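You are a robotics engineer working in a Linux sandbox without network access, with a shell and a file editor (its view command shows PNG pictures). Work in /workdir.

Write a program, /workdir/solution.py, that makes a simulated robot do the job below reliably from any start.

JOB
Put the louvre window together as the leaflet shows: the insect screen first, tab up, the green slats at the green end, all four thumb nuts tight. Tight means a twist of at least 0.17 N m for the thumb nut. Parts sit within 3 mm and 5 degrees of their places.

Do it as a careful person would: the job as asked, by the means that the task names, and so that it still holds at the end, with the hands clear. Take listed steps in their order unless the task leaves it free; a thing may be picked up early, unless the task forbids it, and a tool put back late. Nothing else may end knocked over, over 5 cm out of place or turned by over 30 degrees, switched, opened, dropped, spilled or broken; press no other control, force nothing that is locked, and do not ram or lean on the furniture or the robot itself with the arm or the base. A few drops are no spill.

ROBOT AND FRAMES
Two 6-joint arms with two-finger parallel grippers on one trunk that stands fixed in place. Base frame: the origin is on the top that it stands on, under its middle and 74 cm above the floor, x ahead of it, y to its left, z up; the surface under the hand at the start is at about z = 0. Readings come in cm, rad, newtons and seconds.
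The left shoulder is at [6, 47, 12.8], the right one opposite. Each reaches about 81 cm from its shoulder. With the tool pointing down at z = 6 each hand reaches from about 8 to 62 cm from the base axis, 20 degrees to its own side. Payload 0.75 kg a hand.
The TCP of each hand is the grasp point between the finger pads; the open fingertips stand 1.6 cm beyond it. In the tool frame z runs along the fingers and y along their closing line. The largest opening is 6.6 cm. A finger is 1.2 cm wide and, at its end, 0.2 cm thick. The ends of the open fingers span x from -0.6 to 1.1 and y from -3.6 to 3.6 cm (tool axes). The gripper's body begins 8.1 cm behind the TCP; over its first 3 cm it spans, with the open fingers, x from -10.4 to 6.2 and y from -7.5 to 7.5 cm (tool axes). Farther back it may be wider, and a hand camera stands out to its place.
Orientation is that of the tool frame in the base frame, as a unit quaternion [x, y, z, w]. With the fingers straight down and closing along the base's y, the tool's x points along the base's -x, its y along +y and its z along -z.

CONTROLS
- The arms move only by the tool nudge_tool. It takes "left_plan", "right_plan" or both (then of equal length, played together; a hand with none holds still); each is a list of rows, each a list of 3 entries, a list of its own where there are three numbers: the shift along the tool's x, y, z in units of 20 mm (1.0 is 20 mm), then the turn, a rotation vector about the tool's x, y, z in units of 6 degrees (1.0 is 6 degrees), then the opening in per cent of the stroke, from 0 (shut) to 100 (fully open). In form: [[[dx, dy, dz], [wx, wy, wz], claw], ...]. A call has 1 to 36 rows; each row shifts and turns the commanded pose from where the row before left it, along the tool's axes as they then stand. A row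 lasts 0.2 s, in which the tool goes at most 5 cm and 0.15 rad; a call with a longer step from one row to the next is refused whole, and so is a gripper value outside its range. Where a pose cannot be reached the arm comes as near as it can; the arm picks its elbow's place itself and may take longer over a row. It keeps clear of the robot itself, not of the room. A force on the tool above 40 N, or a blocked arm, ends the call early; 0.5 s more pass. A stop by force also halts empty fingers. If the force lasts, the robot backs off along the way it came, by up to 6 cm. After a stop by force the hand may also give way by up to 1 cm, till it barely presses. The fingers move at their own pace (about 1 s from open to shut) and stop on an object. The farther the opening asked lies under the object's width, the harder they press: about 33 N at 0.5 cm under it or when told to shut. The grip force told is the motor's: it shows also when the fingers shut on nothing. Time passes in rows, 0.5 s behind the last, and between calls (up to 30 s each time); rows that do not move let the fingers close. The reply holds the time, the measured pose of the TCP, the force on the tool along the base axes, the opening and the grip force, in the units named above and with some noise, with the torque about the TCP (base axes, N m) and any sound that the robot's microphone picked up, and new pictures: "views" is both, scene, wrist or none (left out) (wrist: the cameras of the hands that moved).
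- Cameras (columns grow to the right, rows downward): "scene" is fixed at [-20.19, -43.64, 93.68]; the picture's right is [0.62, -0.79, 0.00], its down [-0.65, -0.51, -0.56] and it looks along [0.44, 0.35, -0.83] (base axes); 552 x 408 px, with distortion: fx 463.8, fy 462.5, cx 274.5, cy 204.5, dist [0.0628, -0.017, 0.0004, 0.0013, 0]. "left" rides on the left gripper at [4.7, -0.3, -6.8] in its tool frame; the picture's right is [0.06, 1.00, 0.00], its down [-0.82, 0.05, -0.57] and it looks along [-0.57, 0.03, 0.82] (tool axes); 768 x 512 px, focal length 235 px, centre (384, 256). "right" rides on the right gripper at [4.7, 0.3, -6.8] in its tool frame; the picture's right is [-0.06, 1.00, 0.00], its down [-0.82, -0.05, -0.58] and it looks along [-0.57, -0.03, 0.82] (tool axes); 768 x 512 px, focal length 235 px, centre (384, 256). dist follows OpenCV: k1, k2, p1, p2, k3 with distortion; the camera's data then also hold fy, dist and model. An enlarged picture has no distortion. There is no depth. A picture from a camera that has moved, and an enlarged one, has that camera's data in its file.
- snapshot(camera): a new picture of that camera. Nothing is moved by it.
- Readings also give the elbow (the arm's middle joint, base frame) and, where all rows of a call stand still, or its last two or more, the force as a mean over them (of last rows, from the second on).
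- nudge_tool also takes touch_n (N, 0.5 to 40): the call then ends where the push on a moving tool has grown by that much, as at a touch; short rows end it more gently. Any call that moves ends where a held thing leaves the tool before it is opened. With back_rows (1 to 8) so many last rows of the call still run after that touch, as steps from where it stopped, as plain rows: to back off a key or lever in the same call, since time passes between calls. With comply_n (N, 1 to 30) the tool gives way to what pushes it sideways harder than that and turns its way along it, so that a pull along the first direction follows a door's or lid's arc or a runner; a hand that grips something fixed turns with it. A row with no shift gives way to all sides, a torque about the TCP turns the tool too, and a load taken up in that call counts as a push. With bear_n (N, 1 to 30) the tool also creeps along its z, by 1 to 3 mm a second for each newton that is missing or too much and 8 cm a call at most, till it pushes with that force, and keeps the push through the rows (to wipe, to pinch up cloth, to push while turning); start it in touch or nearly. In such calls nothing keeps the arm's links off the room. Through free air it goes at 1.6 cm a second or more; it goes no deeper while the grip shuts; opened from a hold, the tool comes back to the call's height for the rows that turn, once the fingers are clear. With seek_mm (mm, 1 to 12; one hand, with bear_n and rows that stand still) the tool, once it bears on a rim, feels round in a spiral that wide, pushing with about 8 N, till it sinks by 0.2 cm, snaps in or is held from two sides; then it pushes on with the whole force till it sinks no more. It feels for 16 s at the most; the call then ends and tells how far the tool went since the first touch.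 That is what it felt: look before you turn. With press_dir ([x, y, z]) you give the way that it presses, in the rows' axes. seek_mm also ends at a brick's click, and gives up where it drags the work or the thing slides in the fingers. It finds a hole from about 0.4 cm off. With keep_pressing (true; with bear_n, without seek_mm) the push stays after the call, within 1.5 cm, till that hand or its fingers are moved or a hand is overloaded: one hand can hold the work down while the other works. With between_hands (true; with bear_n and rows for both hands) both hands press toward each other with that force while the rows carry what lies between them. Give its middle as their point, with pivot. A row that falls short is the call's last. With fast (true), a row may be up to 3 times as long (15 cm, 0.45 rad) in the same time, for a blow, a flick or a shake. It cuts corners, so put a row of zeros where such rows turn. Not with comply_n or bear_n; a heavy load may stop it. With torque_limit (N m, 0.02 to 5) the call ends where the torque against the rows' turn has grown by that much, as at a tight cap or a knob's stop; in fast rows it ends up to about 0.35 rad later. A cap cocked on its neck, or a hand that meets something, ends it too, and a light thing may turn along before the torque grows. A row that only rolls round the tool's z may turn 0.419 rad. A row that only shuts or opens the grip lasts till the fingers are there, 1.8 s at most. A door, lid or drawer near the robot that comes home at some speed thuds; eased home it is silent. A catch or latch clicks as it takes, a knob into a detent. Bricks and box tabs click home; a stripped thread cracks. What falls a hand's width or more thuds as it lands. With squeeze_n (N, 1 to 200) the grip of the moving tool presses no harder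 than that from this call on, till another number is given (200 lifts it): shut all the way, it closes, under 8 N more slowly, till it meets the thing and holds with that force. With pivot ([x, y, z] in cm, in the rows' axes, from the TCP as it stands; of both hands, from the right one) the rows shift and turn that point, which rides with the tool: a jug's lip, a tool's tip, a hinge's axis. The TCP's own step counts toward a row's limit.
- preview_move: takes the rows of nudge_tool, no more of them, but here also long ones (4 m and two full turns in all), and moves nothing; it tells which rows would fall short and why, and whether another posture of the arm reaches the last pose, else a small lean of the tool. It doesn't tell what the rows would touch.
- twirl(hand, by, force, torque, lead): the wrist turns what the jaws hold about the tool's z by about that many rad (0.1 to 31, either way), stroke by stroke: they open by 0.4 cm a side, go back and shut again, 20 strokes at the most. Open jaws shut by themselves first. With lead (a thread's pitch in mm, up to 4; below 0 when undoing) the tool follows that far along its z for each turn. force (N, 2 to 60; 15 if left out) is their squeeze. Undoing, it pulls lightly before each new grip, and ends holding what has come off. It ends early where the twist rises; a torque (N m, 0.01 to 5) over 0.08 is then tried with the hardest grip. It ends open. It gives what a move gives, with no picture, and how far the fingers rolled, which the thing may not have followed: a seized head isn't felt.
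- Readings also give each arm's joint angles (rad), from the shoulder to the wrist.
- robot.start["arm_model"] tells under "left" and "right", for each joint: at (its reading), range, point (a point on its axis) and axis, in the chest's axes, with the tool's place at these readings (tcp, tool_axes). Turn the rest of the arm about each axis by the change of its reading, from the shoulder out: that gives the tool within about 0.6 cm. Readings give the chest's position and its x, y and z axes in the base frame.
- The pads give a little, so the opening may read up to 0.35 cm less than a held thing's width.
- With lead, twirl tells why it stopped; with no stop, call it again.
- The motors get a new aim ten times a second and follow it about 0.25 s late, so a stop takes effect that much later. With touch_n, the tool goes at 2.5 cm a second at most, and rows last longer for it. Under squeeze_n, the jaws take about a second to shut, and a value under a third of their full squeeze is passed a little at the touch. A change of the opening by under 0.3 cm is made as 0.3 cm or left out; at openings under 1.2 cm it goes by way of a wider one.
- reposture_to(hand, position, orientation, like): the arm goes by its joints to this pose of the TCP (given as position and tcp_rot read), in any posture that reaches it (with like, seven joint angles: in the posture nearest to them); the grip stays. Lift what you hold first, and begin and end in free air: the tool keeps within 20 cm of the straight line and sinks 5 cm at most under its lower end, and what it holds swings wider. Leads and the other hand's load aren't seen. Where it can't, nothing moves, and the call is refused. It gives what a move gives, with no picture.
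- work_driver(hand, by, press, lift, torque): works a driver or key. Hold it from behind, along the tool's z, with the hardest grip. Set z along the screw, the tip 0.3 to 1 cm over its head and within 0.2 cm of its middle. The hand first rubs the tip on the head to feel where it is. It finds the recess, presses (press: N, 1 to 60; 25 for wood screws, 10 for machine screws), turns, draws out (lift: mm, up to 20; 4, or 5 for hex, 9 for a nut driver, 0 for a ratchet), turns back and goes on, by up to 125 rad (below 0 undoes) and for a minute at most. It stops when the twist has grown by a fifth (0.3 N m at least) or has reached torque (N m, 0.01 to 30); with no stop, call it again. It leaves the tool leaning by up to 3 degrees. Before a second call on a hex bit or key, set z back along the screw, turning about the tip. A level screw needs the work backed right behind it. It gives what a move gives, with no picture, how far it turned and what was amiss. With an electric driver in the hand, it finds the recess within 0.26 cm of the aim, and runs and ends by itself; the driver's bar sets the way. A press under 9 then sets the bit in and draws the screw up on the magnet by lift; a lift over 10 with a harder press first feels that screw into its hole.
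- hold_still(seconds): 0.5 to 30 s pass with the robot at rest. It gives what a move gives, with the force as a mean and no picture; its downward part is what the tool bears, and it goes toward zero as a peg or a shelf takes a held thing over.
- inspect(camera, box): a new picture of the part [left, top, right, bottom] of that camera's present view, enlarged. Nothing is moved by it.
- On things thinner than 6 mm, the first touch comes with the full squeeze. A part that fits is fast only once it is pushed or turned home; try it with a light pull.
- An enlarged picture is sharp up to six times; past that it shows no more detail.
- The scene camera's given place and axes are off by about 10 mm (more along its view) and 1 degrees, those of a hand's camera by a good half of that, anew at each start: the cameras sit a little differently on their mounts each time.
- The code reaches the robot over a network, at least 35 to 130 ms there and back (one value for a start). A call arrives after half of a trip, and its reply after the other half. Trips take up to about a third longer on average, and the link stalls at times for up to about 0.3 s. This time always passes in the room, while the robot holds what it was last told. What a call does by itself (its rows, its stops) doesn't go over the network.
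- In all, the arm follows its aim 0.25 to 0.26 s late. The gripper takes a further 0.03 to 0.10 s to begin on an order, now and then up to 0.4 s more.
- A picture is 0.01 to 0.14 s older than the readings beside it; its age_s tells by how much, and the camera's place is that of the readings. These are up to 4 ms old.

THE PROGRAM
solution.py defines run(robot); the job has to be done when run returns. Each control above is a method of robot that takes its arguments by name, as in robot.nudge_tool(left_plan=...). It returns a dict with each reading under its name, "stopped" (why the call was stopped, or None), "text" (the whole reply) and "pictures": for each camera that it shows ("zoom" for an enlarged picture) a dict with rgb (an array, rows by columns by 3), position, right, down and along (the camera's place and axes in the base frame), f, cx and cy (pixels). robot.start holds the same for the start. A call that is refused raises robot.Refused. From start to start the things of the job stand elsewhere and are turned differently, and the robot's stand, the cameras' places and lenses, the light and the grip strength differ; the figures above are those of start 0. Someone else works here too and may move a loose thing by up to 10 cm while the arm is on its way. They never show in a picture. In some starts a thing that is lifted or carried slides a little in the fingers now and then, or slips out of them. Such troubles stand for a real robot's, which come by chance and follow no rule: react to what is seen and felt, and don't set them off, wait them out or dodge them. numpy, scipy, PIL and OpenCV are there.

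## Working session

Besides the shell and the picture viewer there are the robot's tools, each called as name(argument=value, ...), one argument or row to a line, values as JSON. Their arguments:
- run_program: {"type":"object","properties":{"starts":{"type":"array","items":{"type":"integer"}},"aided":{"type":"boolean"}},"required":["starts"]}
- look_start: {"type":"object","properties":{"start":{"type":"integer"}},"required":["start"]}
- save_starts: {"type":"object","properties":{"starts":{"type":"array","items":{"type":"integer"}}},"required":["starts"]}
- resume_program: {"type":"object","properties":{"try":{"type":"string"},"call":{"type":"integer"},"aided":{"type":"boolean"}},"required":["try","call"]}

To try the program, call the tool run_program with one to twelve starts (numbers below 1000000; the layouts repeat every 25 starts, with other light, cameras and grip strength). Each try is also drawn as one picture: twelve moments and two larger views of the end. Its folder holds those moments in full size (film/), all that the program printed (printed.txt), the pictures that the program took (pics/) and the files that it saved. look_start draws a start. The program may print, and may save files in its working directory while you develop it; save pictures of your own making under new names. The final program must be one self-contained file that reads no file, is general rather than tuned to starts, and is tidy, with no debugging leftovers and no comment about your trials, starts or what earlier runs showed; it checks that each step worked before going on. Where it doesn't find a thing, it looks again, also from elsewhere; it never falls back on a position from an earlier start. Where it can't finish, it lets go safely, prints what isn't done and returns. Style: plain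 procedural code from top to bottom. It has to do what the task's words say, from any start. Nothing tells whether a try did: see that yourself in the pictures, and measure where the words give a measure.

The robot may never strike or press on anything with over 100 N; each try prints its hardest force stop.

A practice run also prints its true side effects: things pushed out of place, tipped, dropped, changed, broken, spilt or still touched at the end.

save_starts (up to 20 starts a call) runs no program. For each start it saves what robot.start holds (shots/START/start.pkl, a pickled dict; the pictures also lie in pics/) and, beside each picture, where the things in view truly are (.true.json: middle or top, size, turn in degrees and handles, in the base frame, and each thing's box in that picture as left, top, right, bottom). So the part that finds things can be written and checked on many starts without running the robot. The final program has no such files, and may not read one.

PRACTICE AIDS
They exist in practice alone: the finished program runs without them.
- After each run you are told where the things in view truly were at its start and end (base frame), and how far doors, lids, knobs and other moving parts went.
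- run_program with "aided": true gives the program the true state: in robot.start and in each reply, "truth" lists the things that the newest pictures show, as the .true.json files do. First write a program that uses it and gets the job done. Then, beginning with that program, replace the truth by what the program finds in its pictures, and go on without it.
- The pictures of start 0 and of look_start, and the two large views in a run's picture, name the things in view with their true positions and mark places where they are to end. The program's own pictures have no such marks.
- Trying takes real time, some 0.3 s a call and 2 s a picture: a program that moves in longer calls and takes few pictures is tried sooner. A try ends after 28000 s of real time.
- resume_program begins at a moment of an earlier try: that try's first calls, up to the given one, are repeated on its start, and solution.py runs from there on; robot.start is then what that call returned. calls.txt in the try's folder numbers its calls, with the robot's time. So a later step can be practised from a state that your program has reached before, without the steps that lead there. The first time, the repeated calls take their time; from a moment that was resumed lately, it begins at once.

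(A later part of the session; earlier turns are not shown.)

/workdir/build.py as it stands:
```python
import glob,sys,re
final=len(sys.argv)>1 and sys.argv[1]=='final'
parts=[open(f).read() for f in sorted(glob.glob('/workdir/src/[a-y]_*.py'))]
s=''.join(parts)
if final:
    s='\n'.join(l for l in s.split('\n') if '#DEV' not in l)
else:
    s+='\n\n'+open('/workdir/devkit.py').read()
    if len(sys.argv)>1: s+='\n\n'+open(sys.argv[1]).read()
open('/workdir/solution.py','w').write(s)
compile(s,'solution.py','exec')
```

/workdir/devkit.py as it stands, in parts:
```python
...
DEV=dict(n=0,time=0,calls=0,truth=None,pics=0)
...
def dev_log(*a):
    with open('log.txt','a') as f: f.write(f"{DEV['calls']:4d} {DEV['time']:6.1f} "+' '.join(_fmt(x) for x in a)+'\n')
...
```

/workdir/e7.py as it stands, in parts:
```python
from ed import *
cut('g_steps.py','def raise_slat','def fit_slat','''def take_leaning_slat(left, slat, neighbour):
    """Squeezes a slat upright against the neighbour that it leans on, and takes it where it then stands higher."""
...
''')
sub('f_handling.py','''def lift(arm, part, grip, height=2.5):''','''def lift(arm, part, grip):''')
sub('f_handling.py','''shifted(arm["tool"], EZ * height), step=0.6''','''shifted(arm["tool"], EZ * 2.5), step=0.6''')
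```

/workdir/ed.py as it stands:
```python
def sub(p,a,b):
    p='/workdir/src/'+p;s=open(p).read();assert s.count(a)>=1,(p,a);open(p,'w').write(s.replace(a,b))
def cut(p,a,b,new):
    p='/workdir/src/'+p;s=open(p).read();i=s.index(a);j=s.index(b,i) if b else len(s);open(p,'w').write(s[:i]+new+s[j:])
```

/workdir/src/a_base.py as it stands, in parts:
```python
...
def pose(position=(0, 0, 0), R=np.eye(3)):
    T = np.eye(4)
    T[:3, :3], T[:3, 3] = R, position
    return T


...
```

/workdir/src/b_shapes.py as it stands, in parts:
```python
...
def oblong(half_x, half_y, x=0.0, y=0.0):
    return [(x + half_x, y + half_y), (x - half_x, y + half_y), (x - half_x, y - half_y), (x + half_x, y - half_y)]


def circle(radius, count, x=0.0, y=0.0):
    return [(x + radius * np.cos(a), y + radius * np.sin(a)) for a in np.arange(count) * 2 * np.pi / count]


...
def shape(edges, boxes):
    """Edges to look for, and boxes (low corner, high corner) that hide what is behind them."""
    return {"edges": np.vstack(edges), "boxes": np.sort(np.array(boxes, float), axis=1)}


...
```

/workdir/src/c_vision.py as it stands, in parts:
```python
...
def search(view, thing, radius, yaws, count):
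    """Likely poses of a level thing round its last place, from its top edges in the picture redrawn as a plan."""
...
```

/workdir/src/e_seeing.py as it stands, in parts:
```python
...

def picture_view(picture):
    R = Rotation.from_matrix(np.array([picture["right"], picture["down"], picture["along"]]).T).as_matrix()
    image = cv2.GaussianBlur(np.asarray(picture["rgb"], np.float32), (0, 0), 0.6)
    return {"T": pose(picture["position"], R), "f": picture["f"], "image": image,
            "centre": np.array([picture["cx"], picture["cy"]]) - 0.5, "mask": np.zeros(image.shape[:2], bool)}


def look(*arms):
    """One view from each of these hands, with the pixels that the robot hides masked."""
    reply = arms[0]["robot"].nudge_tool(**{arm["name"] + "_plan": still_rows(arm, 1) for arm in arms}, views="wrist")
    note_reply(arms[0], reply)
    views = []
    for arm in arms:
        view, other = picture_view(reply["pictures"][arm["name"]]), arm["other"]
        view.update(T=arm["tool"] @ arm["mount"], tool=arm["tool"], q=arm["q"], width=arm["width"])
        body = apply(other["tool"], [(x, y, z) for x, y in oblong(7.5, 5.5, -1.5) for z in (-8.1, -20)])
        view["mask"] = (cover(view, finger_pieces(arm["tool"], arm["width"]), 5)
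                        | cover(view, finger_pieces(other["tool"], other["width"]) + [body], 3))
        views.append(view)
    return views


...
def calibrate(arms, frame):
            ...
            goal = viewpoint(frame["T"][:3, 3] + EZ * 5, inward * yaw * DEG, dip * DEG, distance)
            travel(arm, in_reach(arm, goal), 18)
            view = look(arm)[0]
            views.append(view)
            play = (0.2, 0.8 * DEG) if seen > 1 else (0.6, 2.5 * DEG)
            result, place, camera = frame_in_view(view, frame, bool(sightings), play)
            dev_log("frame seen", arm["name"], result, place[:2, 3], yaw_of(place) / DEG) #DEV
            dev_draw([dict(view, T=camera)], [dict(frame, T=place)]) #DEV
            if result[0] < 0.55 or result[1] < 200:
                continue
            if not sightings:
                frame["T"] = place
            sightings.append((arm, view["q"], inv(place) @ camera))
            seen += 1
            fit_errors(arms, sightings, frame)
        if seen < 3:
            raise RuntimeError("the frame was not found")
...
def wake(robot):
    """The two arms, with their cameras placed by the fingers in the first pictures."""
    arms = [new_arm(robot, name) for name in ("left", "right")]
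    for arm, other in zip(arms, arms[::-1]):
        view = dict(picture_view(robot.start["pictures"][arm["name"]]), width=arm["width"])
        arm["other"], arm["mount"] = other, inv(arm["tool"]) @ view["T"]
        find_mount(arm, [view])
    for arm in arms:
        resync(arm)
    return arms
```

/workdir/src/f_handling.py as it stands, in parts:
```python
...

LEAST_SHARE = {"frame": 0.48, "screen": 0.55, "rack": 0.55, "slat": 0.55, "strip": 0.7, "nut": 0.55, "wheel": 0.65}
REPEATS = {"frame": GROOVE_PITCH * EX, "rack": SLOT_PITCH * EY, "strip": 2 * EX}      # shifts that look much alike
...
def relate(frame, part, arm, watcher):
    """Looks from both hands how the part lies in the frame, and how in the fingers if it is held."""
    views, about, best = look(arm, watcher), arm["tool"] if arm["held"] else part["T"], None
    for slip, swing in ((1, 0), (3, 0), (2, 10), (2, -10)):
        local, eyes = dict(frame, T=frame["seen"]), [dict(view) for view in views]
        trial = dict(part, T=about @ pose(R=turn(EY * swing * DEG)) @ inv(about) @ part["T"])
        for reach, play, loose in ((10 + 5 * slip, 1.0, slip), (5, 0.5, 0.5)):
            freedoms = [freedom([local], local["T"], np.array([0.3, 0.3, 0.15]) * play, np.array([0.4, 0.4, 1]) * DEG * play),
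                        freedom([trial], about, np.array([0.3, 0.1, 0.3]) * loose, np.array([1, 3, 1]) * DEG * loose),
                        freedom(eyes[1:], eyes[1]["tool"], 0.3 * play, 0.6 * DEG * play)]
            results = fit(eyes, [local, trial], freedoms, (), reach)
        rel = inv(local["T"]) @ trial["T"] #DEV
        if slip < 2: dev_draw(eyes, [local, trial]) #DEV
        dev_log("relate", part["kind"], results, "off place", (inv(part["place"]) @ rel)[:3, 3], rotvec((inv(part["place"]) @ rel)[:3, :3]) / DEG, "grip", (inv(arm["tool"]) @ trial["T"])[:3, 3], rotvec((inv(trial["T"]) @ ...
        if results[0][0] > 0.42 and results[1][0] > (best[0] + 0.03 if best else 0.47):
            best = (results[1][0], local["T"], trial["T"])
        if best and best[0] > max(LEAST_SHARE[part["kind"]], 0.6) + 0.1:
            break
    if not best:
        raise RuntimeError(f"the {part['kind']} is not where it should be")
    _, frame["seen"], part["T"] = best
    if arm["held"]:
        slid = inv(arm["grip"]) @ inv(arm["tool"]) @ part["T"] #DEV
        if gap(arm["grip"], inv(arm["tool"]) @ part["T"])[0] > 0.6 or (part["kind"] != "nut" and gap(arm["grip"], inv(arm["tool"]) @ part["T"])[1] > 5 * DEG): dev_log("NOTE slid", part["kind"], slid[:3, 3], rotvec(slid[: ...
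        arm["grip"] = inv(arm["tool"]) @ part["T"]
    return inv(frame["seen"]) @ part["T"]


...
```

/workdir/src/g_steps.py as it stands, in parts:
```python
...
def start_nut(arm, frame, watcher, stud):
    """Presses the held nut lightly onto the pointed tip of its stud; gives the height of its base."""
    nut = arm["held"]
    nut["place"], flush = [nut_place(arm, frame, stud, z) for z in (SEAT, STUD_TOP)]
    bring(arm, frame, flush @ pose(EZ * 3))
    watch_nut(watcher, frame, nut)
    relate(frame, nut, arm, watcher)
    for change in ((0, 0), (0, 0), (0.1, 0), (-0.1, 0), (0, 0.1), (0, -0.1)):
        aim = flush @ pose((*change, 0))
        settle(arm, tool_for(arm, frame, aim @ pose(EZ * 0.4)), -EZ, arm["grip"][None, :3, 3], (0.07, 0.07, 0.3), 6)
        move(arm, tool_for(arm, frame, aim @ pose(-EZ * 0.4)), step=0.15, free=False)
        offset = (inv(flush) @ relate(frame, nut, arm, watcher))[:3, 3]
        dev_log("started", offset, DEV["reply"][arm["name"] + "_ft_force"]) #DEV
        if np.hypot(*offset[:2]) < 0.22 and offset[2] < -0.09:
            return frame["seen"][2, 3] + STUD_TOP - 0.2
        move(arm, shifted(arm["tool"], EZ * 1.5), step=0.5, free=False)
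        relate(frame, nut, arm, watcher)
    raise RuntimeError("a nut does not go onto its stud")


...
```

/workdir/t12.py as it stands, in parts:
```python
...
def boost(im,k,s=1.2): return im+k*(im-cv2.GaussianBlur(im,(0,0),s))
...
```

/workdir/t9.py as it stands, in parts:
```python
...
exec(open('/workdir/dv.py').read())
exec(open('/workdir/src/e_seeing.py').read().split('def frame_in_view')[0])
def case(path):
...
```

```bash
cd /workdir && cp -r src src_bak5 && python3 - <<'E'
from ed import *
cut('e_seeing.py','def picture_view(picture):','def look(',
'''def picture_view(picture, boost):
    """A picture with its camera; its grain is smoothed and its edges are steepened by the boost."""
    R = Rotation.from_matrix(np.array([picture["right"], picture["down"], picture["along"]]).T).as_matrix()
    image = cv2.GaussianBlur(np.asarray(picture["rgb"], np.float32), (0, 0), 0.6)
    image = np.maximum(image + np.float32(boost) * (image - cv2.GaussianBlur(image, (0, 0), 1.2)), 0)
    return {"T": pose(picture["position"], R), "f": picture["f"], "image": image,
            "centre": np.array([picture["cx"], picture["cy"]]) - 0.5, "mask": np.zeros(image.shape[:2], bool)}


def sharpness(view):
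    """How much steeper the strongest edges are in this view than in a blurred copy of it."""
    grey = view["image"].mean(2)
    fine, coarse = [np.hypot(cv2.Sobel(image, -1, 1, 0), cv2.Sobel(image, -1, 0, 1))
                    for image in (grey, cv2.GaussianBlur(grey, (0, 0), 2.0))]
    strong = coarse > np.percentile(coarse, 98)
    return np.median(cv2.dilate(fine, np.ones((3, 3)))[strong] / coarse[strong])


''')
sub('e_seeing.py','picture_view(reply["pictures"][arm["name"]]), arm["other"]','picture_view(reply["pictures"][arm["name"]], arm["boost"]), arm["other"]')
sub('e_seeing.py','''        view = dict(picture_view(robot.start["pictures"][arm["name"]]), width=arm["width"])
''','''        picture = robot.start["pictures"][arm["name"]]
        arm["boost"] = np.clip(3 * (2.55 - sharpness(picture_view(picture, 0))), 0, 1.5)
        dev_log("boost", arm["boost"]) #DEV
        view = dict(picture_view(picture, arm["boost"]), width=arm["width"])
''')
sub('e_seeing.py','The two arms, with their cameras placed by the fingers in the first pictures.','The two arms, with their cameras placed and judged for sharpness by the first pictures.')
sub('e_seeing.py','if result[0] < 0.55 or','if result[0] < 0.53 or')
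sub('f_handling.py','"frame": 0.48','"frame": 0.47')
sub('f_handling.py','(best[0] + 0.03 if best else 0.47)','(best[0] + 0.03 if best else 0.44)')
sub('g_steps.py','for change in ((0, 0), (0, 0), (0.1, 0), (-0.1, 0), (0, 0.1), (0, -0.1)):','for change in ((0, 0), (0, 0), *circle(0.14, 4), *oblong(0.14, 0.14)):')
sub('g_steps.py','np.hypot(*offset[:2]) < 0.22','np.hypot(*offset[:2]) < 0.28')
E
grep -h "started" runs/061_*/log.txt runs/056_*/log.txt | awk '{print $4,$5,$6}' | tr -d '[]' | sort -k3 -n | awk '{printf "%s,%s,%s  ", $1,$2,$3} END {print ""}'
```

```text
-0.06,-0.13,-0.33  -0.01,-0.09,-0.30  -0.15,-0.10,-0.30  0.07,-0.06,-0.30  -0.00,-0.08,-0.28  0.00,-0.12,-0.28  -0.02,-0.08,-0.27  0.00,-0.07,-0.27  0.05,-0.10,-0.27  -0.02,-0.09,-0.26  0.04,-0.09,-0.26  0.05,-0.13,-0.26  0.07,-0.07,-0.26  -0.02,-0.07,-0.25  -0.05,-0.09,-0.25  0.04,-0.10,-0.25  0.05,-0.10,-0.25  -0.01,-0.11,-0.24  -0.03,-0.10,-0.24  -0.11,-0.11,-0.24  -0.13,-0.08,-0.24  0.00,-0.05,-0.24  0.01,-0.09,-0.24  0.01,-0.11,-0.24  0.02,-0.10,-0.24  0.02,-0.14,-0.24  0.06,-0.11,-0.24  0.09,-0.10,-0.24  0.15,-0.14,-0.24  -0.03,-0.11,-0.23  -0.12,-0.11,-0.23  0.02,-0.09,-0.23  0.07,-0.04,-0.23  0.12,-0.12,-0.23  -0.01,-0.10,-0.22  -0.03,-0.12,-0.22  -0.04,-0.11,-0.22  -0.14,-0.13,-0.22  0.01,-0.09,-0.22  0.06,-0.02,-0.22  0.09,0.03,-0.22  0.10,-0.00,-0.22  -0.01,-0.11,-0.21  -0.05,-0.10,-0.21  -0.07,-0.10,-0.21  0.00,-0.07,-0.21  0.01,-0.09,-0.21  0.04,-0.10,-0.21  0.07,-0.07,-0.21  0.10,-0.04,-0.21  -0.02,-0.09,-0.20  -0.05,-0.14,-0.20  -0.15,-0.11,-0.20  0.02,-0.09,-0.20  0.06,-0.04,-0.20  0.07,-0.07,-0.20  -0.03,-0.08,-0.19  -0.03,-0.12,-0.19  -0.04,-0.05,-0.19  0.04,-0.10,-0.19  0.06,-0.01,-0.19  0.07,-0.05,-0.19  0.09,-0.05,-0.19  0.12,0.03,-0.19  -0.01,-0.12,-0.18  -0.02,-0.11,-0.18  0.03,-0.08,-0.18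  0.04,-0.06,-0.18  0.07,-0.03,-0.18  0.09,-0.02,-0.18  0.09,0.03,-0.18  0.10,-0.03,-0.18  0.12,0.09,-0.18  0.14,0.05,-0.18  -0.06,-0.05,-0.17  -0.13,-0.10,-0.17  0.01,-0.04,-0.17  0.07,-0.04,-0.17  0.08,0.04,-0.17  0.09,-0.00,-0.17  0.14,0.05,-0.17  -0.03,-0.08,-0.16  0.06,-0.07,-0.16  0.07,0.03,-0.16  0.10,-0.01,-0.16  0.12,0.04,-0.16  -0.01,-0.07,-0.15  0.06,-0.06,-0.15  -0.01,0.05,-0.07  -0.10,0.11,-0.05  -0.07,-0.02,-0.04  -0.02,0.17,-0.02  0.06,-0.36,-0.02  0.03,0.07,0.00  0.05,0.01,0.00  0.12,0.04,-0.00  0.15,0.03,0.01  -0.05,-0.34,0.03  0.06,0.10,0.03  
```

```bash
cd /workdir && cat > t14.py <<'E'
import re,glob,collections,sys,numpy as np
d=collections.defaultdict(list)
for f in sorted(sum([glob.glob(f'runs/{r}_*/log.txt') for r in sys.argv[1:]],[])):
    k=None
    for l in open(f):
        m=re.search(r'SAVED nut(\d)',l)
        if m:k=int(m[1])
        m=re.search(r'started \[(.*?)\]',l)
        if m: d[k].append(([float(x) for x in m[1].split()],f[5:-8]))
for k,v in d.items():
    ok=np.array([x for x,_ in v if x[2]<-0.09]);print(k,len(ok),ok.mean(0).round(2),ok.std(0).round(2),[(x,f) for x,f in v if x[2]>=-0.09])
E
python3 t14.py 056 059 061; grep -n "started\|SAVED nut\|settle" runs/061_start103/log.txt | sed -n '/SAVED nut0/,$p' | cut -c1-150 | head -70
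```

```text
0 24 [ 0.08 -0.01 -0.18] [0.05 0.05 0.02] [([0.06, 0.1, 0.03], '056_start51'), ([-0.1, 0.11, -0.05], '056_start70'), ([0.03, 0.07, 0.0], '061_start103'), ([0.05, 0.01, 0.0], '061_start103'), ([0.15, 0.03, 0.01], '061_start103'), ([-0.05, -0.34, 0.03], '061_start103'), ([0.12, 0.04, -0.0], '061_start103')]
1 24 [-0.02 -0.1  -0.22] [0.05 0.02 0.02] [([-0.07, -0.02, -0.04], '056_start51'), ([-0.02, 0.17, -0.02], '061_start102')]
2 24 [ 0.02 -0.09 -0.26] [0.06 0.02 0.02] [([-0.01, 0.05, -0.07], '061_start109')]
3 24 [ 0.01 -0.08 -0.19] [0.06 0.03 0.02] [([0.06, -0.36, -0.02], '061_start125')]
159: 296  608.2 SAVED nut0
171: 306  625.9   settle [0.03 0.03 0.05] [-0.05 -3.55 3.03 -2.57 -3.86 4.39]
176: 316  645.1   settle [0.08 0.01 0.30] [-1.38 5.05 1.16 2.44 1.06 -4.41]
177: 317  647.9   settle [0.01 0.04 0.02] [0.56 -2.58 5.10 -3.21 -6.02 1.14]
179: 320  651.6 started [0.03 0.07 0.00] (0.40 -0.50 10.90)
181: 323  656.9   settle [0.07 0.05 0.16] [-1.45 5.70 -4.64 3.11 0.27 -5.99]
182: 324  659.5   settle [0.05 0.09 0.06] [3.70 -0.55 -1.04 -4.36 1.02 7.23]
183: 325  662.1   settle [0.02 0.01 0.05] [0.17 0.36 -2.38 0.52 2.04 -4.08]
185: 328  665.6 started [0.05 0.01 0.00] (0.80 0.10 13.70)
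187: 331  670.9   settle [0.07 0.04 0.03] [0.25 0.49 0.22 2.62 -2.57 2.38]
188: 332  673.5   settle [0.06 0.01 0.06] [0.46 -4.95 6.68 -1.80 -4.32 1.71]
190: 335  677.0 started [0.15 0.03 0.01] (-2.40 3.40 6.80)
192: 338  682.3   settle [0.04 0.01 0.12] [0.48 5.73 -6.08 0.26 4.44 0.41]
194: 341  685.6 started [-0.05 -0.34 0.03] (3.30 -5.90 1.60)
196: 344  690.9   settle [0.01 0.01 0.05] [0.68 2.92 -6.93 -2.05 7.20 2.28]
198: 347  694.4 started [0.12 0.04 -0.00] (2.80 -3.80 6.30)
200: 350  699.7   settle [0.03 0.03 0.09] [-0.03 2.63 -1.64 -0.70 -0.42 -2.75]
202: 353  703.0 started [-0.13 -0.10 -0.17] (1.70 -2.90 4.40)
210: 374  749.4   settle [0.01 0.05 0.27] [-0.22 3.06 3.68 2.49 -3.00 -4.71]
211: 375  752.0   settle [0.05 0.04 0.08] [0.50 -3.81 4.05 1.62 -4.42 0.56]
214: 382  767.0   settle [0.04 0.04 0.08] [-0.34 -3.26 2.86 1.29 -5.73 4.24]
217: 389  782.0   settle [0.05 0.06 0.07] [3.06 0.48 1.55 -4.12 -1.71 -3.01]
222: 401  808.9   settle [0.17 0.08 0.03] [-1.53 -5.24 10.19 0.35 -2.98 -4.16]
223: 402  811.5   settle [0.07 0.06 0.06] [-0.59 1.46 -4.49 1.99 0.84 -3.55]
229: 411  826.2   settle [0.00 0.03 0.39] [0.75 7.24 0.44 -2.63 -2.40 13.18]
230: 412  828.8   settle [0.07 0.04 0.24] [-0.38 1.36 5.93 -1.32 -4.71 6.24]
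231: 413  831.4   settle [0.07 0.02 0.11] [-0.05 -0.38 4.55 0.51 -2.32 7.36]
236: 422  845.0 SAVED nut1
247: 432  864.8   settle [0.12 0.19 0.09] [-3.41 -0.95 -2.68 -5.91 0.85 7.50]
248: 433  867.3   settle [0.07 0.03 0.03] [1.53 -3.08 5.53 -0.69 -6.19 0.72]
253: 443  888.9   settle [0.04 0.03 0.39] [0.12 5.21 3.69 1.27 -4.10 -4.88]
254: 444  891.7   settle [0.04 0.01 0.01] [0.19 1.62 -2.62 -0.04 4.30 -2.13]
256: 455  911.9   settle [0.06 0.05 0.03] [-2.52 -1.99 2.25 2.53 -0.84 -4.40]
261: 465  929.6   settle [0.02 0.11 0.15] [3.24 -3.18 -1.87 0.18 4.92 1.87]
262: 466  932.2   settle [0.03 0.04 0.04] [1.66 0.75 0.79 0.17 -1.70 4.44]
264: 469  935.5 started [-0.13 -0.08 -0.24] (-2.10 -1.90 12.70)
266: 474  947.0   settle [0.06 0.01 0.01] [0.55 -0.49 0.07 -3.77 -1.64 -1.84]
287: 520 1045.7 SAVED nut2
301: 549 1096.7   settle [0.02 0.06 0.01] [-1.21 -1.38 1.54 -1.60 -2.69 4.22]
309: 559 1119.8   settle [0.07 0.04 0.26] [1.27 8.10 -5.78 -1.17 7.49 -0.24]
311: 570 1140.0   settle [0.04 0.10 0.15] [-2.38 3.17 0.31 -0.01 -0.51 -4.77]
312: 571 1142.6   settle [0.08 0.04 0.26] [1.17 1.23 7.16 -1.35 -7.05 3.55]
313: 572 1145.1   settle [0.03 0.01 0.09] [-1.58 -2.27 0.44 2.34 0.95 -0.55]
318: 582 1162.8   settle [0.08 0.14 0.19] [3.98 3.48 1.32 -0.95 0.28 4.02]
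319: 583 1165.3   settle [0.02 0.07 0.00] [-0.61 -1.71 2.57 3.94 -1.32 -7.72]
321: 586 1168.8 started [-0.15 -0.10 -0.30] (-2.00 -1.10 11.00)
325: 597 1193.1   settle [0.11 0.10 0.09] [-1.27 0.12 2.94 -4.65 -4.30 4.18]
332: 614 1231.6   settle [0.12 0.01 0.08] [1.66 -0.51 3.55 1.46 -1.68 1.22]
339: 631 1269.8   settle [0.07 0.01 0.09] [-1.02 0.76 -4.42 -0.00 3.68 -2.91]
352: 653 1300.3 SAVED nut3
358: 669 1328.8   settle [0.06 0.13 0.03] [3.98 0.71 0.67 2.05 0.62 -0.73]
366: 679 1348.9   settle [0.07 0.04 0.34] [-0.81 5.45 2.90 0.01 -2.38 -1.93]
367: 680 1351.6   settle [0.05 0.03 0.13] [0.01 3.04 -0.32 -1.42 1.78 1.95]
369: 683 1354.9 started [-0.15 -0.11 -0.20] (-1.20 -0.50 8.50)
371: 688 1365.9   settle [0.03 0.00 0.13] [-0.53 0.66 3.56 0.24 -4.20 -3.57]
380: 711 1416.4   settle [0.06 0.03 0.15] [0.28 1.04 3.54 -1.82 -2.05 5.75]
385: 723 1443.9   settle [0.04 0.03 0.10] [-0.18 -2.20 0.22 0.81 -2.43 -0.16]
388: 730 1458.9   settle [0.01 0.06 0.04] [0.86 -3.52 4.55 -0.57 -2.97 -3.16]
```

```bash
cd /workdir && python3 - <<'E'
from ed import *
sub('g_steps.py','''    for change in ((0, 0), (0, 0), *circle(0.14, 4), *oblong(0.14, 0.14)):
        aim = flush @ pose((*change, 0))
''','''    for x, y in ((0, 0), (0, 0), *circle(0.14, 4), *oblong(0.14, 0.14)):
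        aim = flush @ pose((x, y - 0.05, 0))
''')
E
python3 build.py
```

```text
(no output)
```

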